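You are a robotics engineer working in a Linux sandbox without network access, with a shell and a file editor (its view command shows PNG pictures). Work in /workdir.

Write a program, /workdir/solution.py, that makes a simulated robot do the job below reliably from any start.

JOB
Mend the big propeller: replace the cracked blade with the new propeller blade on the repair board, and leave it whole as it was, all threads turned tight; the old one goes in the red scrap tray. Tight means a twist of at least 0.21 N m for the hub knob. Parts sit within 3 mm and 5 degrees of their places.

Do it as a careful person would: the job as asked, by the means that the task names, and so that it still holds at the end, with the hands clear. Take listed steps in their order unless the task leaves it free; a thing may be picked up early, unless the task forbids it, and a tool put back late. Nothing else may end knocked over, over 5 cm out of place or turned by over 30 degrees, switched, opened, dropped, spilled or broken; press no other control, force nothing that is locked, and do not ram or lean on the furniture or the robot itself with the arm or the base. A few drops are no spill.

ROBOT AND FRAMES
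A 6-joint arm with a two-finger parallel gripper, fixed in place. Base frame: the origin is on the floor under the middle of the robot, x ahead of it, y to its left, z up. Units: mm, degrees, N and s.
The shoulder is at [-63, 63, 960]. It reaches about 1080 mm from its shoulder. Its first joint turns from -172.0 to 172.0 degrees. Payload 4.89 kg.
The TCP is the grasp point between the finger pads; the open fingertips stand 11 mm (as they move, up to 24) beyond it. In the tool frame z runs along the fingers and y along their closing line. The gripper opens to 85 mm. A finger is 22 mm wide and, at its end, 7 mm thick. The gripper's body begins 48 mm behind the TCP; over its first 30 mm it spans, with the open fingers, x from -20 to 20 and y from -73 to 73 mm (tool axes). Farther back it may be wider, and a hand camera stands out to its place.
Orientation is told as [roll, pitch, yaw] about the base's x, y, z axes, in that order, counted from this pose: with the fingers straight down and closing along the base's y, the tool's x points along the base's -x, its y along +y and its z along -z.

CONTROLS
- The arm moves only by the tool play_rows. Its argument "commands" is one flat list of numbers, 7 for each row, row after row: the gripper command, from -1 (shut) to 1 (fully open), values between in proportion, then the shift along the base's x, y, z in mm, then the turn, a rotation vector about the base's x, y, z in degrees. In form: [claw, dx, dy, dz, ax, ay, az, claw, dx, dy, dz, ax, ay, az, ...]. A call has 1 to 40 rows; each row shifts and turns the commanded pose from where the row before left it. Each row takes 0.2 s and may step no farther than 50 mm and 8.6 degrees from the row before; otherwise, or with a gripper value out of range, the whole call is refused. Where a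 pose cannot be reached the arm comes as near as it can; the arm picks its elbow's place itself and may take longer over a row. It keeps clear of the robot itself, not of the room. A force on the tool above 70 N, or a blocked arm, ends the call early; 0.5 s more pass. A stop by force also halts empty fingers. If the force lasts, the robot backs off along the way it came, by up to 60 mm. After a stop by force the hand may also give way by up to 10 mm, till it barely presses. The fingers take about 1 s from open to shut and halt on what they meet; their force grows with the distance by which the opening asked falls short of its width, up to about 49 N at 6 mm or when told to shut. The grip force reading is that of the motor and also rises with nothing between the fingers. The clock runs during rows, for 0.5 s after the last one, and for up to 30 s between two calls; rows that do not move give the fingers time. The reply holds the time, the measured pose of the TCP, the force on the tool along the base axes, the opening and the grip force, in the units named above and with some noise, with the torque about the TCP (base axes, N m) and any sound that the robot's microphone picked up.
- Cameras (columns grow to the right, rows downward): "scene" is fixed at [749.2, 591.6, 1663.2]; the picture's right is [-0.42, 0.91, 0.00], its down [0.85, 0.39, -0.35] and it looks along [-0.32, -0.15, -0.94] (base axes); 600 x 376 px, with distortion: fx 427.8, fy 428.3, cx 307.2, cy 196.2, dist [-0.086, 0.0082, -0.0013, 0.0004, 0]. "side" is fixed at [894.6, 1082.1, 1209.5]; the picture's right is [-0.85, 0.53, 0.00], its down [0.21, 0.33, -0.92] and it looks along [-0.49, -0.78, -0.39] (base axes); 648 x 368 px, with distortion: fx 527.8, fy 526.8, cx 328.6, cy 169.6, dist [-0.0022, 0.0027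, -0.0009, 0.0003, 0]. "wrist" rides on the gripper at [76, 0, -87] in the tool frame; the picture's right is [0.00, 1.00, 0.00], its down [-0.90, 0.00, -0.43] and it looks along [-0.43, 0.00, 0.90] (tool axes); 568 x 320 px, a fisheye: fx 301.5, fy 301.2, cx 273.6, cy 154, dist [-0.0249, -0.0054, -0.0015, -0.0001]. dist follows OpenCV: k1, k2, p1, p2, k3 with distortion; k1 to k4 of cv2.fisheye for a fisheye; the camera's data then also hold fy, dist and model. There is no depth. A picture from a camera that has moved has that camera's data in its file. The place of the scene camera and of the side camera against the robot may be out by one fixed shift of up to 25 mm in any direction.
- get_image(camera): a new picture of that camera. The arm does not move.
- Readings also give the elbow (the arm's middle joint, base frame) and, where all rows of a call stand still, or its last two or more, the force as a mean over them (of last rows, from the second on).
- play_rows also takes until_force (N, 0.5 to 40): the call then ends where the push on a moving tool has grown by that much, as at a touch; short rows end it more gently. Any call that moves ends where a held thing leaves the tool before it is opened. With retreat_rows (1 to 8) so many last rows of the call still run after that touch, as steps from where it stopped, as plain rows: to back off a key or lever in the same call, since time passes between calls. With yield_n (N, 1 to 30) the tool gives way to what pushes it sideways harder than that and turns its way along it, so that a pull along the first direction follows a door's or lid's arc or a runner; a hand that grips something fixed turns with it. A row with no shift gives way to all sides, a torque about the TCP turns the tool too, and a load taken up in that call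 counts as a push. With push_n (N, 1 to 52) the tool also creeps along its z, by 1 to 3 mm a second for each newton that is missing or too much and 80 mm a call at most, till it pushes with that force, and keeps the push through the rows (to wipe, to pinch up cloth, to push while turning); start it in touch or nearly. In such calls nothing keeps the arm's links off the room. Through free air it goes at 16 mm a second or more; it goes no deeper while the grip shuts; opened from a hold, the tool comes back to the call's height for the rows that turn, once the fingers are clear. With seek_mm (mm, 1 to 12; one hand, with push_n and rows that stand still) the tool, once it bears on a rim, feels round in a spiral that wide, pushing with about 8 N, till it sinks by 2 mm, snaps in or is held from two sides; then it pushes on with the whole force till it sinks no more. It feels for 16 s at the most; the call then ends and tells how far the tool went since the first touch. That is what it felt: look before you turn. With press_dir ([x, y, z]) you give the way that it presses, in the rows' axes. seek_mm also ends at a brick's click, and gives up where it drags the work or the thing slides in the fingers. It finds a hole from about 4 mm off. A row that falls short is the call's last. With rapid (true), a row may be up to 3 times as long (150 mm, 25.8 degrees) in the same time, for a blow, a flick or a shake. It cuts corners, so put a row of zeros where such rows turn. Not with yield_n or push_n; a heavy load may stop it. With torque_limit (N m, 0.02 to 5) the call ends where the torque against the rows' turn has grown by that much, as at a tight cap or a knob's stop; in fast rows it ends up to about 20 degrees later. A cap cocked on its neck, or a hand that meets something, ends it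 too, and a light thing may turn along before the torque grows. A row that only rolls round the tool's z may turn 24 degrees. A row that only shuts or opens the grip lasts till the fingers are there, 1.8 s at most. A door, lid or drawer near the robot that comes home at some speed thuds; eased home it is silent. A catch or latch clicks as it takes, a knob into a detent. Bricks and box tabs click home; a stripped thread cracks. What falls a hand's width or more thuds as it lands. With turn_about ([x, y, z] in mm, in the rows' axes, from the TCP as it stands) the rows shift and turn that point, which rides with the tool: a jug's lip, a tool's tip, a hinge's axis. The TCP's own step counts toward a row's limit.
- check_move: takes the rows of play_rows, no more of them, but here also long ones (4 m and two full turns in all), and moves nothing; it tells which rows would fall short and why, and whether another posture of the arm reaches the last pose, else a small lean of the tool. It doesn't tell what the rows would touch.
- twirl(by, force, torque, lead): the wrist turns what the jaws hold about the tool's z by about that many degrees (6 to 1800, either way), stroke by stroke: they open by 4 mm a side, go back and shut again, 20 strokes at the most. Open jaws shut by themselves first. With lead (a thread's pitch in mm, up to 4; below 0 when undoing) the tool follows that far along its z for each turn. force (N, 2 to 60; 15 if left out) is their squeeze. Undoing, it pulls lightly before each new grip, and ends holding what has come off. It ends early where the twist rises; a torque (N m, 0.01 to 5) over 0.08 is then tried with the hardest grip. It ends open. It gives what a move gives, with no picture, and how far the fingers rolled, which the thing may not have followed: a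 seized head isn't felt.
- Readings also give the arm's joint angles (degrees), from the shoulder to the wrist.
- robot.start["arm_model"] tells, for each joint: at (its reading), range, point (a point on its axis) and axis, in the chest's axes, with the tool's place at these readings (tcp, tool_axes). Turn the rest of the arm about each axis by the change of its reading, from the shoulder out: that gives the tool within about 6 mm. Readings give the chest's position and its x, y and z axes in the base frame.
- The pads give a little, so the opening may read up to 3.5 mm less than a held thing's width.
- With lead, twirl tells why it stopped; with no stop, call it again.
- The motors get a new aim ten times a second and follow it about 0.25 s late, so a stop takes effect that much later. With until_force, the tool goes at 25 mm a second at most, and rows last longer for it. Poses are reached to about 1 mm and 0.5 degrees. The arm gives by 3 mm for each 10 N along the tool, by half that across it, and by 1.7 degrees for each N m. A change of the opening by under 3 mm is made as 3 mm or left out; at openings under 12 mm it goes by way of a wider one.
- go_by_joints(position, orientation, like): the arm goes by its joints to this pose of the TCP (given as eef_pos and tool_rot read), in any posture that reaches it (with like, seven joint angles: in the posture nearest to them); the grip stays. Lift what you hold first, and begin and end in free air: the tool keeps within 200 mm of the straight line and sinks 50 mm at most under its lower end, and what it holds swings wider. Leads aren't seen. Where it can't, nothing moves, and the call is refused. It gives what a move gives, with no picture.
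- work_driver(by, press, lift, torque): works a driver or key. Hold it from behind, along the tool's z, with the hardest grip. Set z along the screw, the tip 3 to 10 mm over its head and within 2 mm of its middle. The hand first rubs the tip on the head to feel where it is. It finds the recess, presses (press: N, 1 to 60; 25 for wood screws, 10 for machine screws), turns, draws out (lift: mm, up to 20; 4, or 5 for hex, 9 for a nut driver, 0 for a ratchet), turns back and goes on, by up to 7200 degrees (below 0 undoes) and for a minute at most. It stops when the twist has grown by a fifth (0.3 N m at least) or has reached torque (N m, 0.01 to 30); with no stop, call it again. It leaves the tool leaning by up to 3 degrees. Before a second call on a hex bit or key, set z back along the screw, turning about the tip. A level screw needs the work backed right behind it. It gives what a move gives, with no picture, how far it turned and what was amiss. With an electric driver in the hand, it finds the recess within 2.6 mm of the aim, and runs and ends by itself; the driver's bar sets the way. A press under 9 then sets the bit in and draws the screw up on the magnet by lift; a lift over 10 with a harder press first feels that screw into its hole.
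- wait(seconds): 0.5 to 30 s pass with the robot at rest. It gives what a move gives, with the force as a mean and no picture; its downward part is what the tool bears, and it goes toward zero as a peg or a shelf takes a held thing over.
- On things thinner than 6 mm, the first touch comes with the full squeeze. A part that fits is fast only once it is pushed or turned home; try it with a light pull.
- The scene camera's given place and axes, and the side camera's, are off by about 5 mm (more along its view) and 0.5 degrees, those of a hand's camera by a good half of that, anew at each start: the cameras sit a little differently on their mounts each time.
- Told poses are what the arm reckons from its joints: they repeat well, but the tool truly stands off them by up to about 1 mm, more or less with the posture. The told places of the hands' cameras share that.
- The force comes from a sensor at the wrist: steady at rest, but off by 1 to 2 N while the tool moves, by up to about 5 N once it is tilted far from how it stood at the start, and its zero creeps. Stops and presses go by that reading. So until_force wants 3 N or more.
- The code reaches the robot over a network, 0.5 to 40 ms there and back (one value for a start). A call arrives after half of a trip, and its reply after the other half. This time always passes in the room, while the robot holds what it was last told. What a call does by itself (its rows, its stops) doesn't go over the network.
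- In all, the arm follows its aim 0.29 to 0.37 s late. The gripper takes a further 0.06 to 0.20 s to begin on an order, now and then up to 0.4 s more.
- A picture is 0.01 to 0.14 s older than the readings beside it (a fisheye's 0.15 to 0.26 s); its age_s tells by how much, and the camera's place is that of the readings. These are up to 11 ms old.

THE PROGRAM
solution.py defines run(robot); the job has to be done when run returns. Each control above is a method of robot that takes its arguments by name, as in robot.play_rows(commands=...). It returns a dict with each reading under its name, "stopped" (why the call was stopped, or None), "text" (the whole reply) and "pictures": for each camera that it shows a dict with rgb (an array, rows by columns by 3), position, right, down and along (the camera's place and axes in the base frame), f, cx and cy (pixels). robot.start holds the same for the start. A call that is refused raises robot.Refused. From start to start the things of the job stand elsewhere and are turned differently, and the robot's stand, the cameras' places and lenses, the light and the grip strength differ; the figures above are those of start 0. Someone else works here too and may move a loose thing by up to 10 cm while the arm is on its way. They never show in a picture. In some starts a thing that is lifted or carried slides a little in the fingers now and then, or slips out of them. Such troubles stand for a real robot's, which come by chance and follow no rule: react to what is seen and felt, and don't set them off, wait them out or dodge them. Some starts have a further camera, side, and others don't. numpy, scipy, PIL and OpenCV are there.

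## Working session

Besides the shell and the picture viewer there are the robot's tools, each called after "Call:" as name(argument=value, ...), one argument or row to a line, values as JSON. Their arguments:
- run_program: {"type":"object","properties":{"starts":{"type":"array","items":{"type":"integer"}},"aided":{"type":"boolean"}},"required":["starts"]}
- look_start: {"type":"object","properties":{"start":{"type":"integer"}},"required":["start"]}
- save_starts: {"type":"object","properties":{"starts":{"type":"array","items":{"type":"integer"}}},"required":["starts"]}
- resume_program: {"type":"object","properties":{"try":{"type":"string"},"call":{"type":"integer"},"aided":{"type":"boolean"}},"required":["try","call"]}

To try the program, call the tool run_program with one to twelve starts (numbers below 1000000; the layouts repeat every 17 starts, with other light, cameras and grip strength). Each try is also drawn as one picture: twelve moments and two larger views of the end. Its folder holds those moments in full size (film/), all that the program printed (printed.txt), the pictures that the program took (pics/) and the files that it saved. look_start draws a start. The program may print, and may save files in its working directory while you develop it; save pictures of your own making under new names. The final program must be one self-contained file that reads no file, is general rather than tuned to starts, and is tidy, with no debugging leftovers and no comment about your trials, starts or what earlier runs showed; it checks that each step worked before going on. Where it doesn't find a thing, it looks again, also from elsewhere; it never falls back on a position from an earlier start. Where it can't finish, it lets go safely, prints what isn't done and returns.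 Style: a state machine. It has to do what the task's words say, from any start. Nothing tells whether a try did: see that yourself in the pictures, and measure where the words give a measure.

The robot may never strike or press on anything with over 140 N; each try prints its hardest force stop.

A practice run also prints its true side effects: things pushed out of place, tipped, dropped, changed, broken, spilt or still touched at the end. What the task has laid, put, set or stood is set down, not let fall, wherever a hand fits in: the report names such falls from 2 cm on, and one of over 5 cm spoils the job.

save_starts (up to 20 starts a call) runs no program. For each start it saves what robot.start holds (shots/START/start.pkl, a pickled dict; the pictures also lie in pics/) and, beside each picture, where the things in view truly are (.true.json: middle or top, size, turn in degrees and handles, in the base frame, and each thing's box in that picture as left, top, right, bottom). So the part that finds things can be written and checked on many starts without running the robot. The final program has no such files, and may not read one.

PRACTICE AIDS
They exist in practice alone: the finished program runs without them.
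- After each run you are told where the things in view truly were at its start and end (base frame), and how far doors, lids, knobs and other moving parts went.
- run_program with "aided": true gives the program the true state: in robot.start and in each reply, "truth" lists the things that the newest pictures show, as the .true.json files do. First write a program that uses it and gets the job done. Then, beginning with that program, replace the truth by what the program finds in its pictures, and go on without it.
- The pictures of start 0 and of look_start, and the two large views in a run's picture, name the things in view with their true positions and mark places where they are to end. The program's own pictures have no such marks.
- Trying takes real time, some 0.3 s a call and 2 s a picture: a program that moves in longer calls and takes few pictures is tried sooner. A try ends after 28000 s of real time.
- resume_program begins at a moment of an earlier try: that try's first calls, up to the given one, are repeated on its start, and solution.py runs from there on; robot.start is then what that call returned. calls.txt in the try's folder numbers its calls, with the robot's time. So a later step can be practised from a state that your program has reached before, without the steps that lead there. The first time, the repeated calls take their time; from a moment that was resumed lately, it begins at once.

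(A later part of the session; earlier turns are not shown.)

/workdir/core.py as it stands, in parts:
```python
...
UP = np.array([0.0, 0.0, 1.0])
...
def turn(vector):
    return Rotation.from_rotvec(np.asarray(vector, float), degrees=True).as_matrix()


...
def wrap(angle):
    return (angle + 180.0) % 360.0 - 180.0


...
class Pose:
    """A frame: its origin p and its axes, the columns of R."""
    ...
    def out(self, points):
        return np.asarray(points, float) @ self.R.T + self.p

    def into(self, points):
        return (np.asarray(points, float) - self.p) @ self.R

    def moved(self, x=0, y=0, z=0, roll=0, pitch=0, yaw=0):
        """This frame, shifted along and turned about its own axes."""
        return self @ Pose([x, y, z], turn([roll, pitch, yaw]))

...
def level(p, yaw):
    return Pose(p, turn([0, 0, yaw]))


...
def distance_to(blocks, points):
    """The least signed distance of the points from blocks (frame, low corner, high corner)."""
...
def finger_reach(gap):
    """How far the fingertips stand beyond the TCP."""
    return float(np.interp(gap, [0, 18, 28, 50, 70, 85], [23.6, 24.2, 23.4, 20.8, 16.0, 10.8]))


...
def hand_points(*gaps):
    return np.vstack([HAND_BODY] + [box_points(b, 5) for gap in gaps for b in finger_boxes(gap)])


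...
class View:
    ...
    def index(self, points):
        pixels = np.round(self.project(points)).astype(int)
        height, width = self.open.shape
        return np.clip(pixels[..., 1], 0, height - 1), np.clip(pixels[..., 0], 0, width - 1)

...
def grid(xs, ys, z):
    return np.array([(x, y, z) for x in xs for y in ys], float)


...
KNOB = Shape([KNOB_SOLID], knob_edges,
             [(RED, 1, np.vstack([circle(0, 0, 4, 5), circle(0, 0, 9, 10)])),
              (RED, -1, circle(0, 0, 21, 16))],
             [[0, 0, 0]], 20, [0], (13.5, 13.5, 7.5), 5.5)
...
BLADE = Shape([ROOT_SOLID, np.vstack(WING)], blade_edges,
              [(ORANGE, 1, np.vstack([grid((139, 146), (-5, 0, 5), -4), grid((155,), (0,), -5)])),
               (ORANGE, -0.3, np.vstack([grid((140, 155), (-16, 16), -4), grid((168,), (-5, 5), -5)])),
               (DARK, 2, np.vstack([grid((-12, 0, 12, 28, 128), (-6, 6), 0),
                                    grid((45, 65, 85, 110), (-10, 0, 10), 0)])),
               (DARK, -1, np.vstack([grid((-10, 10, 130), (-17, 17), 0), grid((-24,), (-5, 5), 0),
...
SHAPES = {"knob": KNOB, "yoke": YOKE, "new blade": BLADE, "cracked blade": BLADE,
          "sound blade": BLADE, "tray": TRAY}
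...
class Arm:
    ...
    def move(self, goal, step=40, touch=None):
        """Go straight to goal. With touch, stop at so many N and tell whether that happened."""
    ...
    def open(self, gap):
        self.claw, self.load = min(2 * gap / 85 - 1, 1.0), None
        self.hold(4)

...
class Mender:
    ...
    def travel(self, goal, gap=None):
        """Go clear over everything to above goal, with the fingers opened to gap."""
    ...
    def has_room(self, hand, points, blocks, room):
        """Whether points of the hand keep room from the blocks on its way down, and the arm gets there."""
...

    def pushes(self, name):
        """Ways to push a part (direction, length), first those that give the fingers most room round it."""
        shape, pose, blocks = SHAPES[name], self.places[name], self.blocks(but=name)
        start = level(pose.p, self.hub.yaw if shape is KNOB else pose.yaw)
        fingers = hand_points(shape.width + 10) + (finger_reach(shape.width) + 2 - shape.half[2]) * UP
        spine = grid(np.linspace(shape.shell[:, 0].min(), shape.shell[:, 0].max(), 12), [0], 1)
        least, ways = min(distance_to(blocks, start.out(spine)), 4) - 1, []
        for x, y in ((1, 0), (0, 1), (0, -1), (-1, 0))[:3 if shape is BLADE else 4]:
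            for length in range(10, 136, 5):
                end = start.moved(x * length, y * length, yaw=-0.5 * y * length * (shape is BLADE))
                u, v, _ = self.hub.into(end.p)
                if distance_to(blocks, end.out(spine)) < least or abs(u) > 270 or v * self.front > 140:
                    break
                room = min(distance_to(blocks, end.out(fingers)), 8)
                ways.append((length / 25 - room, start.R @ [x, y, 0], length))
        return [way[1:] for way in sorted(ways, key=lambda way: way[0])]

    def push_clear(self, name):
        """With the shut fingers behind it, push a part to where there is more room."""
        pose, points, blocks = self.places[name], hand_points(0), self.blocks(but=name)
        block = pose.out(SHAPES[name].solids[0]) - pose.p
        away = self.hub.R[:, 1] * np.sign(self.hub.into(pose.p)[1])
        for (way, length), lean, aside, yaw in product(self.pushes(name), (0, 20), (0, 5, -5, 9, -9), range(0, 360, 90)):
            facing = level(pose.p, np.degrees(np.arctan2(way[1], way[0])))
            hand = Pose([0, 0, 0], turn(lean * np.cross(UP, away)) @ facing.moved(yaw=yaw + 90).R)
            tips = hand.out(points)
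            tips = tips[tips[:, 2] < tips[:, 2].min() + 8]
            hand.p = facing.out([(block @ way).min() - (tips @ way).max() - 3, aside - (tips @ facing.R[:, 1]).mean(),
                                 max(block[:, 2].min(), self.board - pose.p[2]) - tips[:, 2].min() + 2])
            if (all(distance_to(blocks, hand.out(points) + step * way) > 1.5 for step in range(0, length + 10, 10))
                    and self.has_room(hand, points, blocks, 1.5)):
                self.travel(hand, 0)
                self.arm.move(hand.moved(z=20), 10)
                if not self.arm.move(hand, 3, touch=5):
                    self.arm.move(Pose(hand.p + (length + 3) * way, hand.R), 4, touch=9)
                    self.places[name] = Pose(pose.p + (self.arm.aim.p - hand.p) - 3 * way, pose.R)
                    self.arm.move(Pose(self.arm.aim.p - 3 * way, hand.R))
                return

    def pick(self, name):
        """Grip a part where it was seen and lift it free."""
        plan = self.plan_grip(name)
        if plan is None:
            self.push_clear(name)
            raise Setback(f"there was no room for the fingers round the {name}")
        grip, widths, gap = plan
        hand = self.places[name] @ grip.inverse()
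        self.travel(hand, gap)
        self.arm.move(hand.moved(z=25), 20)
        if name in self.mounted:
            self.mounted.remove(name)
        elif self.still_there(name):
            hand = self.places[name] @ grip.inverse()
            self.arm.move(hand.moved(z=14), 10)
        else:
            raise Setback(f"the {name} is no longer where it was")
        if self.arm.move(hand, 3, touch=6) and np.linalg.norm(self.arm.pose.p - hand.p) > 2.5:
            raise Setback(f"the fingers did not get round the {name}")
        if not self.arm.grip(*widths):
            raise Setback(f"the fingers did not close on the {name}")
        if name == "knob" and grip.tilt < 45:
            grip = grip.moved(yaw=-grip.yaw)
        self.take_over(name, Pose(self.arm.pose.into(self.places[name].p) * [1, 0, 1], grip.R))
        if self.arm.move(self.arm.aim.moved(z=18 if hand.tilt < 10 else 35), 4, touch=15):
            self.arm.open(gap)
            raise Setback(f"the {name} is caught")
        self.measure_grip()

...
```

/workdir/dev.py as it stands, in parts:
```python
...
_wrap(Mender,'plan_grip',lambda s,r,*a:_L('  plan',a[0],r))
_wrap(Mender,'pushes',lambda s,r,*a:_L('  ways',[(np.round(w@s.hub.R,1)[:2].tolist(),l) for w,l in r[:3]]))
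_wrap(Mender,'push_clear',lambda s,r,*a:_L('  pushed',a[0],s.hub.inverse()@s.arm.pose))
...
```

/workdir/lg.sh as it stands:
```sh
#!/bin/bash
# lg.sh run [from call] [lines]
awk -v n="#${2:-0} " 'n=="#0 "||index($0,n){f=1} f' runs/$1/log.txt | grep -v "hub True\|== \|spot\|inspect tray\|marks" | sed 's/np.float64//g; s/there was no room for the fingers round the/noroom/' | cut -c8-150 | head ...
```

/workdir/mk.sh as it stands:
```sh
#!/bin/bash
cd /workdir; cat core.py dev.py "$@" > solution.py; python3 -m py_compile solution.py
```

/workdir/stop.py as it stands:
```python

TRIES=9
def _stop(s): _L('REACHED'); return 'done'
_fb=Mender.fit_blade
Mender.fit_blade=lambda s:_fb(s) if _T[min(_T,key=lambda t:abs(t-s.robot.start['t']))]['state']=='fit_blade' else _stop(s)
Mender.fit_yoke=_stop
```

Call:
resume_program(
  try="018_start33",
  call=463,
  aided=true,
)

```text
start 33: the program ran to its end; ended at 959 s after 193 calls; force stops 0; side effects: dr cracked was dropped, not set down; picture: runs/023_start33/film.png
truly, at the start (base frame, mm): propeller blade middle [599.0, 567.0, 812.0], turned 135.0 degrees; propeller blade middle [461.0, 536.0, 778.0], turned -45.0 degrees; hub yoke middle [668.0, 499.0, 820.0], turned -45.0 degrees; hub knob middle [668.0, 499.0, 832.0], turned -45.0 degrees; cracked blade middle [737.0, 430.0, 812.0], turned -45.0 degrees; scrap top [711.0, 286.0, 766.0], turned -45.0 degrees; red scrap tray middle [711.0, 286.0, 775.0], turned -45.0 degrees; repair board middle [626.0, 456.0, 767.0], turned -45.0 degrees
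truly, at the end (base frame, mm): propeller blade middle [600.0, 568.0, 812.0], turned 134.0 degrees; propeller blade middle [460.0, 535.0, 778.0], turned -46.0 degrees; hub yoke middle [594.0, 446.0, 766.0], turned -45.0 degrees; hub knob middle [591.0, 378.0, 769.0], turned 135.0 degrees; cracked blade middle [794.0, 266.0, 768.0], turned -40.0 degrees; scrap top [699.0, 274.0, 766.0], turned -47.0 degrees; red scrap tray middle [699.0, 274.0, 775.0], turned -47.0 degrees; repair board middle [626.0, 456.0, 767.0], turned -45.0 degrees; propeller stand middle [668.0, 498.0, 797.0], turned -45.0 degrees; flight pack middle [984.0, 303.0, 768.0], turned -52.0 degrees; lock nut middle [751.0, 672.0, 877.0], turned -45.0 degrees; aisle side small motor middle [751.0, 672.0, 857.0], turned to 0.0 degrees (shut 0.0, open 360.0); aisle side propeller middle [736.0, 679.0, 870.0], turned -45.0 degrees; orange pack plus lead middle [1042.0, 242.0, 761.0]; orange pack minus lead middle [1046.0, 248.0, 761.0]; outer small motor middle [948.0, 620.0, 857.0], turned to -0.0 degrees (shut 0.0, open 360.0)
truly, parts that move: aisle side small motor turns from 0 (shut) to 360 (open) degrees: 0 at the start, 0 to 0 on the way, 0 at the end; outer small motor turns from 0 (shut) to 360 (open) degrees: -0 at the start, -0 to -0 on the way, -0 at the end; battery strap turns from 0 (shut) to 150 (open) degrees: -0 at the start, -0 to -0 on the way, -0 at the end
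```

```bash
cd /workdir; ./lg.sh 023_start33 0 60 | grep -v "PRINT\|None$\|touch" | head -24
```

```text
#17   inspect cracked blade True 0.72 0.72 [661.3 454.9 767.7|-0.0 -0.0 -51.2] err [ 0.8  0.4 -0.3] yaw -51 tilt 0
#17   ways [([-0.1, -1.0], 20), ([-0.1, -1.0], 15), ([-0.1, -1.0], 10)]
#24   pushed cracked blade [8.2 -42.6 -30.8|-0.4 -0.1 83.8]
#38   inspect cracked blade True 0.77 0.77 [671.2 442.2 767.7|0.0 0.0 -51.9] err [-0.2  0.1 -0.3] yaw -52 tilt 0
#38   ways [([-0.1, -1.0], 20), ([-0.1, -1.0], 25), ([-0.1, -1.0], 30)]
#45   pushed cracked blade [24.8 -39.7 -30.5|-0.1 0.0 83.2]
#59   inspect cracked blade True 0.77 0.77 [681.5 429.9 767.7|-0.0 -0.0 -51.9] err [ 0.2 -0.1 -0.3] yaw -52 tilt 0
#59   ways [([-0.1, -1.0], 20), ([-0.1, -1.0], 25), ([-0.1, -1.0], 30)]
#66   pushed cracked blade [40.9 -40.8 -30.6|-0.1 -0.1 83.3]
#80   inspect cracked blade True 0.79 0.79 [691.3 417.3 767.8|-0.0 0.0 -51.9] err [ 0.1  0.2 -0.2] yaw -52 tilt 0
#80   ways [([-0.1, -1.0], 15), ([-0.1, -1.0], 20), ([-0.1, -1.0], 10)]
#87   pushed cracked blade [66.6 -44.8 -31.9|0.0 0.0 83.3]
#101   inspect cracked blade True 0.8 0.79 [708.7 395.6 767.9|-0.0 0.0 -51.8] err [ 0.5 -0.3 -0.1] yaw -52 tilt 0
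#101   ways [([-0.1, -1.0], 30), ([-0.1, -1.0], 25), ([-0.1, -1.0], 20)]
#106   pushed cracked blade [74.5 -40.1 -31.0|-0.2 -0.1 83.2]
#120   inspect cracked blade True 0.84 0.84 [712.9 390.6 767.9|-0.0 -0.0 -51.8] err [ 0.7 -0.4 -0.1] yaw -52 tilt 0
#120   ways [([-0.1, -1.0], 30), ([-0.1, -1.0], 25), ([-0.1, -1.0], 20)]
#127   pushed cracked blade [120.4 -46.1 -30.7|-0.2 0.0 83.6]
#141   inspect cracked blade True 0.81 0.81 [741.7 354.1 767.8|-0.0 -0.0 -52.2] err [ 0.1 -0.2 -0.2] yaw -52 tilt 0
#141   ways [([0.1, 1.0], 10), ([-0.1, -1.0], 25), ([-0.1, -1.0], 20)]
#148   pushed cracked blade [152.5 -56.7 -30.5|-0.1 0.1 -7.2]
#162   inspect cracked blade True 0.76 0.74 [715.5 331.1 767.6|-0.0 0.0 -40.6] err [ 0.6 -0.  -0.4] yaw -41 tilt 0
#162   ways [([-0.1, 1.0], 25), ([-0.1, 1.0], 30), ([-0.1, 1.0], 35)]
#169   pushed cracked blade [133.3 -76.9 -30.6|-0.2 -0.1 94.6]
```

```bash
cd /workdir && python3 - <<'E'
s=open('core.py').read()
a=s.index('    def pushes(self, name):'); b=s.index('    def pick(')
s=s[:a]+'''    def pushes(self, name):
        """Ways to push a part, first those that give the fingers most room round it.

        Each is a frame whose x points into the face that is pushed, and the shift.
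        """
        shape, pose, blocks = SHAPES[name], self.places[name], self.blocks(but=name)
        start = level(pose.p, self.hub.yaw if shape is KNOB else pose.yaw)
        fingers = hand_points(shape.width + 10) + (finger_reach(shape.width) + 2 - shape.half[2]) * UP
        spine = grid(np.linspace(shape.shell[:, 0].min(), shape.shell[:, 0].max(), 12), [0], 1)
        least, ways = min(distance_to(blocks, start.out(spine)), 4) - 1, []
        for face, slant in product((0, 90, -90) if shape is BLADE else (0, 90, -90, 180), (0, 35, -35)):
            for length in range(10, 121, 5):
                x, y, _ = turn([0, 0, face + slant]) @ [length, 0, 0]
                end = start.moved(x, y, yaw=-0.5 * y * (shape is BLADE))
                u, v, _ = self.hub.into(end.p)
                if distance_to(blocks, end.out(spine)) < least or abs(u) > 270 or v * self.front > 140:
                    break
                room = min(distance_to(blocks, end.out(fingers)), 8)
                ways.append((length / 25 + abs(slant) / 30 - room, start.moved(yaw=face), end.p - start.p))
        return [way[1:] for way in sorted(ways, key=lambda way: way[0])]

    def push_clear(self, name):
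        """With the shut fingers behind it, push a part to where there is more room."""
        pose, points, blocks = self.places[name], hand_points(0), self.blocks(but=name)
        away = self.hub.R[:, 1] * np.sign(self.hub.into(pose.p)[1])
        for (face, shift), lean, aside, yaw in product(self.pushes(name), (0, 20), (0, 4, -4, 8, -8), (90, -90, 0, 180)):
            hand = Pose(face.p, turn(lean * np.cross(UP, away)) @ face.moved(yaw=yaw).R)
            block, tips = face.into(pose.out(SHAPES[name].solids[0])), face.into(hand.out(points))
            tips = tips[tips[:, 2] < tips[:, 2].min() + 8]
            hand.p = face.out([block[:, 0].min() - tips[:, 0].max() - 3, aside - tips[:, 1].mean(),
                               max(block[:, 2].min(), self.board - face.p[2]) - tips[:, 2].min() + 2])
            start, end = hand.p + 3 * face.R[:, 0], hand.p + 3 * face.R[:, 0] + shift
            if (all(distance_to(blocks, Pose(p, hand.R).out(points)) > 1.5 for p in np.linspace(start, end, 8))
                    and self.has_room(hand, points, blocks, 1.5)):
                self.travel(hand, 0)
                self.arm.move(hand.moved(z=20), 10)
                if not self.arm.move(hand, 3, touch=5):
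                    self.arm.move(Pose(start, hand.R), 3, touch=9)
                    self.arm.move(Pose(end, hand.R), 3, touch=9)
                    self.places[name] = Pose(pose.p + self.arm.aim.p - start, pose.R)
                    self.arm.move(Pose(self.arm.aim.p - 3 * face.R[:, 0], hand.R))
                return

'''+s[b:]
open('core.py','w').write(s)
s=open('dev.py').read()
s=s.replace("[(np.round(w@s.hub.R,1)[:2].tolist(),l) for w,l in r[:3]]","[(round(wrap(f.yaw-s.hub.yaw)),np.round(w@s.hub.R)[:2].tolist()) for f,w in r[:3]]")
open('dev.py','w').write(s)
E
sed -i 's/^TRIES=9/TRIES=6/' stop.py; ./mk.sh res.py stop.py
```

```text
(no output)
```

Call:
resume_program(
  try="018_start33",
  call=463,
  aided=true,
)

```text
start 33: the program ran to its end; ended at 794 s after 93 calls; force stops 0; side effects: none; picture: runs/024_start33/film.png
truly, at the start (base frame, mm): propeller blade middle [599.0, 567.0, 812.0], turned 135.0 degrees; propeller blade middle [461.0, 536.0, 778.0], turned -45.0 degrees; hub yoke middle [668.0, 499.0, 820.0], turned -45.0 degrees; hub knob middle [668.0, 499.0, 832.0], turned -45.0 degrees; cracked blade middle [737.0, 430.0, 812.0], turned -45.0 degrees; scrap top [711.0, 286.0, 766.0], turned -45.0 degrees; red scrap tray middle [711.0, 286.0, 775.0], turned -45.0 degrees; repair board middle [626.0, 456.0, 767.0], turned -45.0 degrees
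truly, at the end (base frame, mm): propeller blade middle [600.0, 568.0, 812.0], turned 134.0 degrees; propeller blade middle [461.0, 535.0, 778.0], turned -46.0 degrees; hub yoke middle [594.0, 446.0, 766.0], turned -45.0 degrees; hub knob middle [591.0, 378.0, 769.0], turned 135.0 degrees; cracked blade middle [712.0, 285.0, 772.0], turned -45.0 degrees; scrap top [711.0, 286.0, 766.0], turned -45.0 degrees; red scrap tray middle [711.0, 286.0, 775.0], turned -45.0 degrees; repair board middle [626.0, 456.0, 767.0], turned -45.0 degrees; propeller stand middle [668.0, 499.0, 797.0], turned -45.0 degrees; flight pack middle [984.0, 303.0, 768.0], turned -52.0 degrees; lock nut middle [751.0, 672.0, 877.0], turned -45.0 degrees; aisle side small motor middle [751.0, 672.0, 857.0], turned to 0.0 degrees (shut 0.0, open 360.0); aisle side propeller middle [736.0, 679.0, 870.0], turned -45.0 degrees; outer small motor middle [948.0, 620.0, 857.0], turned to -0.0 degrees (shut 0.0, open 360.0); outer propeller middle [948.0, 604.0, 870.0], turned -45.0 degrees; orange pack plug middle [1101.0, 230.0, 754.0], turned -94.0 degrees
truly, parts that move: aisle side small motor turns from 0 (shut) to 360 (open) degrees: 0 at the start, 0 to 0 on the way, 0 at the end; outer small motor turns from 0 (shut) to 360 (open) degrees: -0 at the start, -0 to -0 on the way, -0 at the end; battery strap turns from 0 (shut) to 150 (open) degrees: -0 at the start, -0 to -0 on the way, -0 at the end
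```

```bash
cd /workdir; ./lg.sh 024_start33 0 60 | grep -v "PRINT\|None$" | head -20
```

```text
#17   inspect cracked blade True 0.73 0.71 [661.1 454.9 767.9|-0.0 -0.0 -51.2] err [ 0.6  0.4 -0.1] yaw -51 tilt 0
#17   ways [(-96, [17.0, -31.0]), (-96, [19.0, -35.0]), (-96, [22.0, -39.0])]
#25   pushed cracked blade [24.2 -62.4 -30.9|-0.1 -0.1 84.0]
#39   inspect cracked blade True 0.86 0.86 [674.5 421.2 767.9|-0.0 -0.0 -49.6] err [ 0.5  0.  -0.1] yaw -50 tilt 0
#40   plan cracked blade ([0.0 0.0 -21.5|0.0 0.0 0.0], ((18.0), (18.0)), 26)
#45   there cracked blade True [0.77] [674.3 421.4 767.9|-0.0 -0.0 -49.6] err [ 0.3  0.1 -0.1] yaw -50 tilt 0
#47     touch at [673.6 421.4 793.7|-0.2 0.0 -49.5] goal z 789.4 [-1.4, 0.4, 0.4]
#61   inspect cracked blade True 0.79 0.79 [674.5 421.3 767.8|-0.0 -0.0 -49.6] err [ 0.4  0.1 -0.2] yaw -50 tilt 0
#62   plan cracked blade ([0.0 0.0 -21.5|0.0 0.0 0.0], ((18.0), (18.0)), 26)
#67   there cracked blade True [0.77] [674.5 421.0 767.8|-0.0 -0.0 -49.6] err [ 0.4 -0.2 -0.2] yaw -50 tilt 0
#73   grip cracked blade [0.96] [0.1 -0.2 -21.6|0.0 0.4 0.0] err [-0.4 -0.4 -0.9] yaw -49 tilt 0
#77   there tray True [0.93] [711.0 286.2 761.7|-0.0 0.0 -45.0] err [-0.   0.2 -0.3] yaw -45 tilt 0
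#78   grip cracked blade [1.0] [0.5 -0.2 -21.6|0.0 0.7 0.0] err [ 0.4  0.1 -1.1] yaw -45 tilt 1
#79     touch at [660.7 336.2 793.3|-0.1 -0.6 -45.1] goal z 777.3 [-0.6, 0.7, 1.0]
#79   let go cracked blade [661.0 335.5 771.7|-0.1 0.1 -45.1] hand [660.7 336.2 793.3|-0.1 -0.6 -45.1]
#93   inspect cracked blade True 0.74 0.73 [661.1 335.9 771.5|-0.0 -0.0 -45.0] err [ 0.3 -0.4 -0.5] yaw -45 tilt 0
#93 REACHED
#93 cpu 5
```

```bash
cd /workdir && cp core.py core_v4.py && sed -i "s/^DROP_MAX=.*/DROP_MAX=2; DROP_RATE=1.3; DROP_PARTS=('knob','yoke','cracked blade','new blade')/" drop.py && ./mk.sh drop.py
```

```text
(no output)
```

Call:
run_program(
  starts=[36,37,38,39,40,41,42,43],
  aided=true,
)

```text
start 36: the program ran to its end; ended at 941 s after 650 calls; force stops 0; side effects: none; picture: runs/025_start36/film.png
truly, at the start (base frame, mm): propeller blade middle [634.0, 603.0, 812.0], turned 135.0 degrees; propeller blade middle [496.0, 571.0, 778.0], turned -45.0 degrees; hub yoke middle [703.0, 534.0, 820.0], turned -45.0 degrees; hub knob middle [703.0, 534.0, 832.0], turned -45.0 degrees; cracked blade middle [772.0, 465.0, 812.0], turned -45.0 degrees; scrap top [746.0, 322.0, 766.0], turned -45.0 degrees; red scrap tray middle [746.0, 322.0, 775.0], turned -45.0 degrees; repair board middle [661.0, 492.0, 767.0], turned -45.0 degrees; propeller stand middle [703.0, 534.0, 797.0], turned -45.0 degrees
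truly, at the end (base frame, mm): propeller blade middle [635.0, 604.0, 812.0], turned 135.0 degrees; propeller blade middle [772.0, 465.0, 812.0], turned -46.0 degrees; hub yoke middle [703.0, 535.0, 820.0], turned -45.0 degrees; hub knob middle [703.0, 534.0, 838.0], turned 3.0 degrees; cracked blade middle [748.0, 321.0, 768.0], turned -44.0 degrees; scrap top [746.0, 322.0, 766.0], turned -45.0 degrees; propeller stand middle [703.0, 534.0, 797.0], turned -45.0 degrees; repair board middle [661.0, 492.0, 767.0], turned -45.0 degrees; lock nut middle [786.0, 708.0, 877.0], turned -45.0 degrees; aisle side small motor middle [786.0, 708.0, 857.0], turned to 0.0 degrees (shut 0.0, open 360.0); aisle side propeller middle [771.0, 715.0, 870.0], turned -45.0 degrees; red scrap tray middle [746.0, 322.0, 775.0], turned -45.0 degrees; lock nut middle [983.0, 655.0, 877.0], turned -45.0 degrees; outer propeller middle [983.0, 640.0, 870.0], turned -45.0 degrees; outer small motor middle [983.0, 655.0, 857.0], turned to -0.0 degrees (shut 0.0, open 360.0); phone middle [747.0, 852.0, 828.0], turned -48.0 degrees
truly, parts that move: aisle side small motor turns from 0 (shut) to 360 (open) degrees: 0 at the start, 0 to 0 on the way, 0 at the end; outer small motor turns from 0 (shut) to 360 (open) degrees: -0 at the start, -0 to -0 on the way, -0 at the end; phone stand turns from 0 (shut) to 44 (open) degrees: 44 at the start, 44 to 44 on the way, 44 at the end; phone power button slides from 0 (shut) to 1 (open) mm: -0 at the start, -0 to -0 on the way, -0 at the end; aisle side heavy motor turns from 0 (shut) to 360 (open) degrees: 0 at the start, 0 to 0 on the way, 0 at the end; receiver record button slides from 0 (shut) to 1 (open) mm: -0 at the start, -0 to -0 on the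 way, -0 at the end

start 37: the program ran to its end; ended at 1266 s after 1050 calls; force stops 0; side effects: none; picture: runs/025_start37/film.png
truly, at the start (base frame, mm): propeller blade middle [705.0, 603.0, 812.0], turned 135.0 degrees; propeller blade middle [567.0, 571.0, 778.0], turned -45.0 degrees; hub yoke middle [774.0, 534.0, 820.0], turned -45.0 degrees; hub knob middle [774.0, 534.0, 832.0], turned -45.0 degrees; cracked blade middle [843.0, 465.0, 812.0], turned -45.0 degrees; scrap top [817.0, 322.0, 766.0], turned -45.0 degrees; red scrap tray middle [817.0, 322.0, 775.0], turned -45.0 degrees; repair board middle [732.0, 491.0, 767.0], turned -45.0 degrees
truly, at the end (base frame, mm): propeller blade middle [706.0, 604.0, 812.0], turned 134.0 degrees; propeller blade middle [844.0, 465.0, 812.0], turned -45.0 degrees; hub yoke middle [776.0, 535.0, 820.0], turned -45.0 degrees; hub knob middle [733.0, 493.0, 769.0], turned -127.0 degrees; cracked blade middle [818.0, 321.0, 772.0], turned -45.0 degrees; scrap top [817.0, 322.0, 766.0], turned -45.0 degrees; propeller stand middle [775.0, 535.0, 797.0], turned -45.0 degrees; repair board middle [732.0, 492.0, 767.0], turned -45.0 degrees; red scrap tray middle [817.0, 322.0, 775.0], turned -45.0 degrees; lock nut middle [857.0, 708.0, 877.0], turned -45.0 degrees; aisle side small motor middle [857.0, 708.0, 857.0], turned to 0.0 degrees (shut 0.0, open 360.0); aisle side propeller middle [842.0, 715.0, 870.0], turned -45.0 degrees; lock nut middle [1054.0, 655.0, 877.0], turned -45.0 degrees; outer propeller middle [1054.0, 639.0, 870.0], turned -45.0 degrees; outer small motor middle [1054.0, 655.0, 857.0], turned to -0.0 degrees (shut 0.0, open 360.0); phone middle [818.0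, 851.0, 828.0], turned -48.0 degrees
truly, parts that move: aisle side small motor turns from 0 (shut) to 360 (open) degrees: 0 at the start, 0 to 0 on the way, 0 at the end; outer small motor turns from 0 (shut) to 360 (open) degrees: -0 at the start, -0 to -0 on the way, -0 at the end; battery strap turns from 0 (shut) to 150 (open) degrees: -0 at the start, -0 to -0 on the way, -0 at the end; phone stand turns from 0 (shut) to 44 (open) degrees: 44 at the start, 44 to 44 on the way, 44 at the end; phone power button slides from 0 (shut) to 1 (open) mm: -0 at the start, -0 to -0 on the way, -0 at the end; aisle side heavy motor turns from 0 (shut) to 360 (open) degrees: 0 at the start, 0 to 0 on the way, 0 at the end; receiver record button slides from 0 (shut) to 1 (open) mm: -0 at the start, -0 to -0 on the way, -0 at the end

start 38: the program ran to its end; ended at 1096 s after 860 calls; force stops 0; side effects: none; picture: runs/025_start38/film.png
truly, at the start (base frame, mm): propeller blade middle [634.0, 532.0, 812.0], turned 135.0 degrees; propeller blade middle [496.0, 500.0, 778.0], turned -45.0 degrees; hub yoke middle [703.0, 463.0, 820.0], turned -45.0 degrees; hub knob middle [703.0, 463.0, 832.0], turned -45.0 degrees; cracked blade middle [772.0, 395.0, 812.0], turned -45.0 degrees; scrap top [746.0, 251.0, 766.0], turned -45.0 degrees; repair board middle [661.0, 421.0, 767.0], turned -45.0 degrees; propeller stand middle [703.0, 463.0, 797.0], turned -45.0 degrees; red scrap tray middle [746.0, 251.0, 775.0], turned -45.0 degrees
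truly, at the end (base frame, mm): propeller blade middle [633.0, 530.0, 815.0], turned 133.0 degrees; propeller blade middle [765.0, 387.0, 817.0], turned -48.0 degrees; hub yoke middle [583.0, 386.0, 766.0], turned -45.0 degrees; hub knob middle [632.0, 337.0, 769.0], turned -7.0 degrees; cracked blade middle [748.0, 250.0, 768.0], turned -44.0 degrees; scrap top [746.0, 251.0, 766.0], turned -45.0 degrees; propeller stand middle [702.0, 461.0, 800.0], turned -45.0 degrees; repair board middle [661.0, 421.0, 767.0], turned -45.0 degrees; red scrap tray middle [746.0, 251.0, 775.0], turned -45.0 degrees; lock nut middle [786.0, 637.0, 877.0], turned -45.0 degrees; aisle side propeller middle [771.0, 644.0, 870.0], turned -45.0 degrees; aisle side small motor middle [786.0, 637.0, 857.0], turned to 0.0 degrees (shut 0.0, open 360.0); lock nut middle [983.0, 585.0, 877.0], turned -45.0 degrees; outer propeller middle [983.0, 569.0, 870.0], turned -45.0 degrees; outer small motor middle [983.0, 585.0, 857.0], turned to -0.0 degrees (shut 0.0, open 360.0); flight pack middle [1020.0, 268.0, 768.0], turned -52.0 degrees
truly, parts that move: aisle side small motor turns from 0 (shut) to 360 (open) degrees: 0 at the start, 0 to 0 on the way, 0 at the end; outer small motor turns from 0 (shut) to 360 (open) degrees: -0 at the start, -0 to -0 on the way, -0 at the end; battery strap turns from 0 (shut) to 150 (open) degrees: -0 at the start, -0 to -0 on the way, -0 at the end; phone stand turns from 0 (shut) to 44 (open) degrees: 44 at the start, 44 to 44 on the way, 44 at the end; phone power button slides from 0 (shut) to 1 (open) mm: -0 at the start, -0 to -0 on the way, -0 at the end; aisle side heavy motor turns from 0 (shut) to 360 (open) degrees: 0 at the start, 0 to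 0 on the way, 0 at the end; receiver record button slides from 0 (shut) to 1 (open) mm: -0 at the start, -0 to -0 on the way, -0 at the end; inner whip aerial turns from 0 (shut) to 75 (open) degrees: -0 at the start, -0 to -0 on the way, -0 at the end

start 39: the program ran to its end; ended at 868 s after 565 calls; force stops 0; side effects: none; picture: runs/025_start39/film.png
truly, at the start (base frame, mm): propeller blade middle [635.0, 674.0, 812.0], turned 135.0 degrees; propeller blade middle [497.0, 642.0, 778.0], turned -45.0 degrees; hub yoke middle [704.0, 605.0, 820.0], turned -45.0 degrees; hub knob middle [704.0, 605.0, 832.0], turned -45.0 degrees; cracked blade middle [773.0, 536.0, 812.0], turned -45.0 degrees; scrap top [746.0, 392.0, 766.0], turned -45.0 degrees; propeller nut middle [291.0, 994.0, 907.0], turned -45.0 degrees
truly, at the end (base frame, mm): propeller blade middle [635.0, 674.0, 812.0], turned 135.0 degrees; propeller blade middle [771.0, 535.0, 812.0], turned -46.0 degrees; hub yoke middle [703.0, 604.0, 820.0], turned -45.0 degrees; hub knob middle [703.0, 605.0, 838.0], turned -32.0 degrees; cracked blade middle [748.0, 392.0, 768.0], turned -44.0 degrees; scrap top [746.0, 392.0, 766.0], turned -45.0 degrees; propeller stand middle [703.0, 605.0, 797.0], turned -45.0 degrees; repair board middle [661.0, 562.0, 767.0], turned -45.0 degrees; lock nut middle [787.0, 778.0, 877.0], turned -45.0 degrees; aisle side small motor middle [787.0, 778.0, 857.0], turned to 0.0 degrees (shut 0.0, open 360.0); aisle side propeller middle [771.0, 785.0, 870.0], turned -45.0 degrees; red scrap tray middle [746.0, 392.0, 775.0], turned -45.0 degrees; lock nut middle [984.0, 726.0, 877.0], turned -45.0 degrees; outer propeller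 middle [983.0, 710.0, 870.0], turned -45.0 degrees; outer small motor middle [984.0, 726.0, 857.0], turned to -0.0 degrees (shut 0.0, open 360.0); phone middle [747.0, 922.0, 828.0], turned -48.0 degrees
truly, parts that move: aisle side small motor turns from 0 (shut) to 360 (open) degrees: 0 at the start, 0 to 0 on the way, 0 at the end; outer small motor turns from 0 (shut) to 360 (open) degrees: -0 at the start, -0 to -0 on the way, -0 at the end; battery strap turns from 0 (shut) to 150 (open) degrees: -0 at the start, -0 to -0 on the way, -0 at the end; phone stand turns from 0 (shut) to 44 (open) degrees: 44 at the start, 44 to 44 on the way, 44 at the end; receiver record button slides from 0 (shut) to 1 (open) mm: -0 at the start, -0 to -0 on the way, -0 at the end; phone power button slides from 0 (shut) to 1 (open) mm: -0 at the start, -0 to -0 on the way, -0 at the end; aisle side heavy motor turns from 0 (shut) to 360 (open) degrees: 0 at the start, 0 to 0 on the way, 0 at the end

start 40: the program ran to its end; ended at 884 s after 620 calls; force stops 0; side effects: none; picture: runs/025_start40/film.png
truly, at the start (base frame, mm): propeller blade middle [599.0, 568.0, 812.0], turned 135.0 degrees; propeller blade middle [461.0, 536.0, 778.0], turned -45.0 degrees; hub yoke middle [668.0, 499.0, 820.0], turned -45.0 degrees; hub knob middle [668.0, 499.0, 832.0], turned -45.0 degrees; cracked blade middle [737.0, 430.0, 812.0], turned -45.0 degrees; scrap top [711.0, 287.0, 766.0], turned -45.0 degrees
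truly, at the end (base frame, mm): propeller blade middle [599.0, 568.0, 812.0], turned 135.0 degrees; propeller blade middle [737.0, 430.0, 812.0], turned -45.0 degrees; hub yoke middle [668.0, 498.0, 820.0], turned -45.0 degrees; hub knob middle [668.0, 499.0, 838.0], turned -120.0 degrees; cracked blade middle [713.0, 287.0, 768.0], turned -44.0 degrees; scrap top [711.0, 287.0, 766.0], turned -45.0 degrees; propeller stand middle [668.0, 499.0, 797.0], turned -45.0 degrees; repair board middle [626.0, 456.0, 767.0], turned -45.0 degrees; lock nut middle [751.0, 673.0, 877.0], turned -45.0 degrees; aisle side small motor middle [751.0, 673.0, 857.0], turned to 0.0 degrees (shut 0.0, open 360.0); aisle side propeller middle [735.0, 680.0, 870.0], turned -45.0 degrees; red scrap tray middle [711.0, 287.0, 775.0], turned -45.0 degrees; lock nut middle [948.0, 620.0, 877.0], turned -45.0 degrees; outer propeller middle [948.0, 604.0, 870.0], turned -45.0 degrees; outer small motor middle [948.0, 620.0, 857.0], turned to -0.0 degrees (shut 0.0, open 360.0); phone middle [711.0, 816.0, 828.0], turned -48.0 degrees
truly, parts that move: aisle side small motor turns from 0 (shut) to 360 (open) degrees: 0 at the start, 0 to 0 on the way, 0 at the end; outer small motor turns from 0 (shut) to 360 (open) degrees: -0 at the start, -0 to -0 on the way, -0 at the end; battery strap turns from 0 (shut) to 150 (open) degrees: -0 at the start, -0 to -0 on the way, -0 at the end; phone power button slides from 0 (shut) to 1 (open) mm: -0 at the start, -0 to -0 on the way, -0 at the end; aisle side heavy motor turns from 0 (shut) to 360 (open) degrees: 0 at the start, 0 to 0 on the way, 0 at the end; inner whip aerial turns from 0 (shut) to 75 (open) degrees: -0 at the start, -0 to -0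 on the way, -0 at the end; receiver record button slides from 0 (shut) to 1 (open) mm: -0 at the start, -0 to -0 on the way, -0 at the end; receiver channel button slides from 0 (shut) to 1 (open) mm: -0 at the start, -0 to -0 on the way, -0 at the end

start 41: the program ran to its end; ended at 854 s after 597 calls; force stops 0; side effects: none; picture: runs/025_start41/film.png
truly, at the start (base frame, mm): propeller blade middle [564.0, 674.0, 812.0], turned 135.0 degrees; propeller blade middle [426.0, 642.0, 778.0], turned -45.0 degrees; hub yoke middle [633.0, 605.0, 820.0], turned -45.0 degrees; hub knob middle [633.0, 605.0, 832.0], turned -45.0 degrees; cracked blade middle [702.0, 536.0, 812.0], turned -45.0 degrees; scrap top [675.0, 392.0, 766.0], turned -45.0 degrees
truly, at the end (base frame, mm): propeller blade middle [564.0, 673.0, 812.0], turned 135.0 degrees; propeller blade middle [702.0, 535.0, 812.0], turned -45.0 degrees; hub yoke middle [633.0, 604.0, 820.0], turned -45.0 degrees; hub knob middle [633.0, 604.0, 838.0], turned -155.0 degrees; cracked blade middle [677.0, 392.0, 768.0], turned -45.0 degrees; scrap top [675.0, 392.0, 766.0], turned -45.0 degrees; propeller stand middle [633.0, 604.0, 797.0], turned -45.0 degrees; repair board middle [590.0, 562.0, 767.0], turned -45.0 degrees; lock nut middle [716.0, 778.0, 877.0], turned -45.0 degrees; aisle side small motor middle [716.0, 778.0, 857.0], turned to 0.0 degrees (shut 0.0, open 360.0); aisle side propeller middle [700.0, 785.0, 870.0], turned -45.0 degrees; red scrap tray middle [675.0, 392.0, 775.0], turned -45.0 degrees; phone power button middle [705.0, 899.0, 853.0], slid to -0.0 (shut 0.0, open 1.0); lock nut middle [913.0, 726.0, 877.0], turned -45.0 degrees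; outer propeller middle [913.0, 710.0, 870.0], turned -45.0 degrees; outer small motor middle [913.0, 726.0, 857.0], turned to -0.0 degrees (shut 0.0, open 360.0)
truly, parts that move: aisle side small motor turns from 0 (shut) to 360 (open) degrees: 0 at the start, 0 to 0 on the way, 0 at the end; outer small motor turns from 0 (shut) to 360 (open) degrees: -0 at the start, -0 to -0 on the way, -0 at the end; phone power button slides from 0 (shut) to 1 (open) mm: -0 at the start, -0 to -0 on the way, -0 at the end; receiver power button slides from 0 (shut) to 1 (open) mm: -0 at the start, -0 to -0 on the way, -0 at the end; receiver search button slides from 0 (shut) to 1 (open) mm: -0 at the start, -0 to -0 on the way, -0 at the end; battery strap turns from 0 (shut) to 150 (open) degrees: -0 at the start, -0 to -0 on the way, -0 at the end; aisle side heavy motor turns from 0 (shut) to 360 (open) degrees: 0 at the start, 0 to 0 on the way, 0 at the end; receiver record button slides from 0 (shut) to 1 (open) mm: -0 at the start, -0 to -0 on the way, -0 at the end

start 42: the program ran to its end; ended at 1196 s after 797 calls; force stops 0; side effects: none; picture: runs/025_start42/film.png
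truly, at the start (base frame, mm): propeller blade middle [670.0, 568.0, 812.0], turned 135.0 degrees; propeller blade middle [532.0, 536.0, 778.0], turned -45.0 degrees; hub yoke middle [739.0, 499.0, 820.0], turned -45.0 degrees; hub knob middle [739.0, 499.0, 832.0], turned -45.0 degrees; cracked blade middle [808.0, 430.0, 812.0], turned -45.0 degrees; scrap top [781.0, 287.0, 766.0], turned -45.0 degrees
truly, at the end (base frame, mm): propeller blade middle [668.0, 565.0, 815.0], turned 134.0 degrees; propeller blade middle [774.0, 394.0, 764.0], turned -53.0 degrees; hub yoke middle [633.0, 406.0, 766.0], turned -45.0 degrees; hub knob middle [680.0, 456.0, 769.0], turned -12.0 degrees; cracked blade middle [782.0, 287.0, 772.0], turned -45.0 degrees; scrap top [782.0, 287.0, 766.0], turned -45.0 degrees; propeller stand middle [738.0, 497.0, 800.0], turned -45.0 degrees; repair board middle [697.0, 457.0, 767.0], turned -45.0 degrees; red scrap tray middle [782.0, 287.0, 775.0], turned -45.0 degrees; aisle side small motor middle [822.0, 673.0, 857.0], turned to 0.0 degrees (shut 0.0, open 360.0); aisle side propeller middle [806.0, 680.0, 870.0], turned -45.0 degrees; lock nut middle [1019.0, 620.0, 877.0], turned -45.0 degrees; outer propeller middle [1019.0, 604.0, 870.0], turned -45.0 degrees; outer small motor middle [1019.0, 620.0, 857.0], turned to -0.0 degrees (shut 0.0, open 360.0); flight pack middle [1055.0, 303.0, 768.0], turned -52.0 degrees; battery strap middle [949.0, 761.0, 901.0], turned to -0.0 degrees (shut 0.0, open 150.0)
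truly, parts that move: aisle side small motor turns from 0 (shut) to 360 (open) degrees: 0 at the start, 0 to 0 on the way, 0 at the end; outer small motor turns from 0 (shut) to 360 (open) degrees: -0 at the start, -0 to -0 on the way, -0 at the end; battery strap turns from 0 (shut) to 150 (open) degrees: -0 at the start, -0 to -0 on the way, -0 at the end; receiver channel button slides from 0 (shut) to 1 (open) mm: -0 at the start, -0 to -0 on the way, -0 at the end; receiver record button slides from 0 (shut) to 1 (open) mm: -0 at the start, -0 to -0 on the way, -0 at the end; inner whip aerial turns from 0 (shut) to 75 (open) degrees: -0 at the start, -0 to -0 on the way, -0 at the end; phone power button slides from 0 (shut) to 1 (open) mm: -0 at the start, -0 to -0 on the way, -0 at the end; aisle side heavy motor turns from 0 (shut) to 360 (open) degrees: 0 at the start, 0 to 0 on the way, 0 at the end

start 43: the program ran to its end; ended at 1031 s after 784 calls; force stops 0; side effects: none; picture: runs/025_start43/film.png
truly, at the start (base frame, mm): propeller blade middle [635.0, 603.0, 812.0], turned 135.0 degrees; propeller blade middle [497.0, 571.0, 778.0], turned -45.0 degrees; hub yoke middle [704.0, 534.0, 820.0], turned -45.0 degrees; hub knob middle [704.0, 534.0, 832.0], turned -45.0 degrees; cracked blade middle [773.0, 465.0, 812.0], turned -45.0 degrees; scrap top [746.0, 322.0, 766.0], turned -45.0 degrees
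truly, at the end (base frame, mm): propeller blade middle [635.0, 603.0, 812.0], turned 134.0 degrees; propeller blade middle [496.0, 570.0, 778.0], turned -46.0 degrees; hub yoke middle [583.0, 456.0, 766.0], turned -45.0 degrees; hub knob middle [632.0, 407.0, 769.0], turned -171.0 degrees; cracked blade middle [757.0, 395.0, 768.0], turned -51.0 degrees; scrap top [746.0, 322.0, 766.0], turned -45.0 degrees; propeller stand middle [704.0, 534.0, 797.0], turned -45.0 degrees; repair board middle [661.0, 491.0, 767.0], turned -45.0 degrees; red scrap tray middle [746.0, 322.0, 775.0], turned -45.0 degrees; lock nut middle [787.0, 708.0, 877.0], turned -45.0 degrees; aisle side small motor middle [787.0, 708.0, 857.0], turned to 0.0 degrees (shut 0.0, open 360.0); aisle side propeller middle [771.0, 715.0, 870.0], turned -45.0 degrees; outer propeller middle [983.0, 639.0, 870.0], turned -45.0 degrees; outer small motor middle [984.0, 655.0, 857.0], turned to -0.0 degrees (shut 0.0, open 360.0); flight pack middle [1020.0, 338.0, 768.0], turned -52.0 degrees; cream flight battery middle [866.0, 809.0, 881.0], turned -45.0 degrees
truly, parts that move: aisle side small motor turns from 0 (shut) to 360 (open) degrees: 0 at the start, 0 to 0 on the way, 0 at the end; outer small motor turns from 0 (shut) to 360 (open) degrees: -0 at the start, -0 to -0 on the way, -0 at the end; battery strap turns from 0 (shut) to 150 (open) degrees: -0 at the start, -0 to -0 on the way, -0 at the end; phone stand turns from 0 (shut) to 44 (open) degrees: 44 at the start, 44 to 44 on the way, 44 at the end; receiver power button slides from 0 (shut) to 1 (open) mm: -0 at the start, -0 to -0 on the way, -0 at the end; receiver search button slides from 0 (shut) to 1 (open) mm: -0 at the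 start, -0 to -0 on the way, -0 at the end; receiver record button slides from 0 (shut) to 1 (open) mm: -0 at the start, -0 to -0 on the way, -0 at the end; phone power button slides from 0 (shut) to 1 (open) mm: -0 at the start, -0 to -0 on the way, -0 at the end
```

```bash
cd /workdir; cat > rp.sh <<'E'
python3 rep.py runs/$1_* | sed 's/there was no room for the fingers round the/noroom/; s/the part slipped out of the fingers/slip/g; s/ !#[0-9]* STOP stopped in row [0-9]*: the held thing left the tool; the *c*//g; s/ !#[0-9]* SOUND thud//g; s/the fingers did not/f.not/g' | tr -d '\n' | sed "s/$1_start/\n&/g; s/  #/ #/g" | cut -c1-900
E
bash rp.sh 025
```

```text
025_start36:  #81 knob>[2,-74,-52] y-41 t180 #114 knob>[-8,-96,-46] y-89 t90 #205 yoke>[0,-43,-55] y0 t0 #258 yoke>[-30,-141,-55] y0 t0 #288 cracked>[103,-54,-57] y5 t167 #315 cracked>[144,-98,-42] y-9 t165 #414 new>[2,-81,-53] y9 t0 #442 new>[1,-82,-53] y9 t0 #515 yoke>[-1,-58,-55] y0 t0 #546 yoke>[0,-67,-55] y-3 t0 #613 knob>[39,-142,-52] y-126 t0 !The propeller is mended.
025_start37:  #85 knob>[-7,-108,-46] y7 t90 #235 cracked>[100,-1,-9] y0 t0 #312 new>[94,-54,-53] y12 t0 #340 new>[92,-55,-53] y14 t0 #413 yoke>[2,-70,-55] y0 t0 #443 yoke>[1,-71,-55] y0 t0 #516 knob>[1,-58,-52] y-87 t0 #541 knob>[0,-58,-52] y-81 t0 !fit_knob: f.not get round the knob !Not done: the job stopped at 'fit knob'; this and all later 
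025_start38:  #81 knob>[0,-9,20] y41 t8 #152 yoke>[12,-46,-55] y1 t180 #173 yoke>[12,-46,-55] y1 t180 #255 cracked>[98,-56,-57] y-4 t167 !scrap_blade: noroom cra #335 cracked>[-161,-59,-57] y0 t167 #449 new>[97,-7,-4] y-2 t11 !fit_blade: the hub's pins are not to be seen !Not done: the job stopped at 'fit blade'; this and all later
025_start39:  #81 knob>[-1,-53,-51] y54 t0 #151 yoke>[0,-72,-54] y0 t180 #209 cracked>[99,-7,-5] y0 t11 #234 cracked>[101,-51,-56] y1 t167 #306 new>[93,-59,-52] y13 t0 #334 new>[91,-59,-53] y14 t0 #407 yoke>[0,-48,-55] y2 t180 #435 yoke>[-21,-94,-55] y1 t180 !fit_knob: the knob is no longer where it was #528 knob>[-1,-44,-51] y119 t0 !The propeller is mended.
025_start40:  #90 knob>[-23,-98,-52] y-106 t0 #160 yoke>[2,-57,-55] y3 t0 #186 yoke>[1,-60,-55] y2 t0 #244 cracked>[99,-46,-55] y8 t173 #315 new>[23,-74,-53] y10 t0 #344 new>[60,-63,-53] y12 t0 #417 yoke>[0,-65,-55] y0 t0 #448 yoke>[1,-54,-55] y0 t0 #521 knob>[-1,-64,-52] y117 t180 #550 knob>[-8,-98,-46] y90 t90 !The propeller is mended.
025_start41:  #81 knob>[1,-88,-51] y58 t0 #115 knob>[12,-102,-51] y59 t0 #177 yoke>[1,0,0] y0 t0 #203 yoke>[0,-53,-54] y-2 t180 #257 cracked>[99,-3,-4] y0 t11 #286 cracked>[109,-53,-54] y19 t172 #359 new>[90,-42,-52] y0 t0 !fit_blade: noroom new b #416 new>[94,-44,-50] y7 t1 #530 knob>[-1,-69,-51] y63 t0 #560 knob>[-1,-70,-51] y67 t0 !The propeller is mended.
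025_start42:  #81 knob>[1,-8,20] y37 t8 !park_knob: slip #136 knob>[1,-63,-52] y36 t0 !park_knob: f.not get round the knob #345 yoke>[1,-5,3] y0 t8 #371 yoke>[2,-42,-55] y0 t0 #473 new>[98,-42,-55] y3 t172 !fit_blade: noroom new b !Not done: the job stopped at 'fit blade'; this and all later
025_start43:  #89 knob>[1,-127,-52] y-71 t180 #246 cracked>[96,-4,-5] y0 t11 #275 cracked>[106,-43,-53] y-5 t0 !scrap_blade: noroom cra !scrap_blade: f.not get round the cracked blade !Not done: the job stopped at 'scrap blade'; this and all lat
```

```bash
cd /workdir && ./lg.sh 025_start42 81 16; echo; ./lg.sh 025_start38 81 12; grep "hub [TF]" runs/025_start38/log.txt | cut -c8-90 | head -6
```

```text
#81 DROP knob at [ -2. -45.  31.]
#81 PRINT unscrew_knob: dropped
#92   inspect knob True 0.98 0.87 [732.5 493.5 842.0|5.9 1.8 -44.8] err [-0.5  0.6  0.7] yaw -7 tilt 8
#100   inspect knob True 0.99 0.84 [732.2 493.2 842.4|6.5 -1.0 -44.3] err [-0.8  0.2  1.1] yaw -7 tilt 8
#101   plan knob ([-0.0 0.0 -18.0|0.0 0.0 0.0], ((27.0), (27.0)), 43)
#106   there knob True [0.99] [732.1 493.5 842.4|6.5 -1.0 -44.3] err [-0.9  0.5  1.1] yaw -7 tilt 8
#110 STOP stopped in row 5: the held thing left the tool; the commanded pose is now the measured one [728.7, 491.4, 876.9]
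#110 PRINT park_knob: the part slipped out of the fingers
#120   inspect knob True 0.98 0.94 [732.4 493.3 842.5|0.0 0.0 -44.0] err [-0.6  0.3  1.2] yaw -8 tilt 8
#121   plan knob ([0.0 0.0 -18.0|0.0 0.0 0.0], ((27.0), (27.0)), 43)
#126   there knob True [0.72] [732.5 493.4 842.5|0.0 0.0 -44.0] err [-0.5  0.4  1.2] yaw -8 tilt 8
#132   grip knob [1.0] [-0.2 0.2 -19.8|0.0 0.0 -0.0] err [-0.4  0.4  1. ] yaw -8 tilt 4
#133   free [40.0 -140.0 -51.0|-0.0 -0.0 0.0] hand [40.2 -140.2 -31.2|-0.0 -0.0 0.0]
#136 DROP knob at [  0. -70.  28.]
#136 PRINT park_knob: dropped
#146   inspect knob True 1.0 1.0 [693.9 454.9 770.5|0.0 -0.0 -46.0] err [-1.1  0.9  1.2] yaw -8 tilt 0

#81 DROP knob at [ -2. -45.  32.]
#81 PRINT unscrew_knob: dropped
#92   inspect knob True 0.98 0.86 [697.9 457.4 842.1|5.8 -0.3 -44.3] err [-0.   0.4  0.8] yaw -4 tilt 8
#100   inspect knob True 0.97 0.83 [698.0 457.2 841.5|6.5 -0.9 -44.2] err [0.  0.2 0.2] yaw -4 tilt 8
#101   plan knob ([0.0 -0.0 -18.0|0.0 0.0 0.0], ((27.0), (27.0)), 43)
#106   there knob True [0.92] [698.3 457.3 841.6|6.5 -0.9 -44.2] err [0.3 0.3 0.3] yaw -4 tilt 8
#112   grip knob [1.0] [-0.1 -0.0 -17.4|0.0 0.0 0.0] err [ 0.9 -0.5  0.2] yaw -5 tilt 8
#113   free [40.0 -140.0 -51.0|-0.0 -0.0 -0.0] hand [40.1 -140.0 -33.6|-0.0 -0.0 -0.0]
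#119   grip knob [1.0] [0.0 -0.1 -17.7|0.0 0.0 0.0] err [1.1 0.4 0.2] yaw -6 tilt 2
#120     touch at [633.2 336.2 787.8|0.1 0.1 -44.8] goal z 771.7 [0.3, -0.3, 0.0]
#120   let go knob [633.1 336.2 770.1|0.1 0.1 -44.8] hand [633.2 336.2 787.8|0.1 0.1 -44.8]
#130   inspect knob True 1.0 1.0 [632.7 336.5 769.9|0.0 0.0 -44.0] err [0.7 0.5 0.6] yaw -7 tilt 0
#67   hub True [1.0] [704.0 463.4 821.0|0.0 0.0 -45.1]
#243   hub True [0.93] [701.6 460.0 821.0|0.0 0.0 -45.1]
#391   hub True [0.95] [701.6 460.2 821.0|0.0 0.0 -45.0]
#467   hub False [0.37] [701.6 460.2 821.0|0.0 0.0 -45.0]
#484   hub False [0.36] [701.6 460.2 821.0|0.0 0.0 -45.0]
#501   hub False [0.36] [701.6 460.2 821.0|0.0 0.0 -45.0]
```

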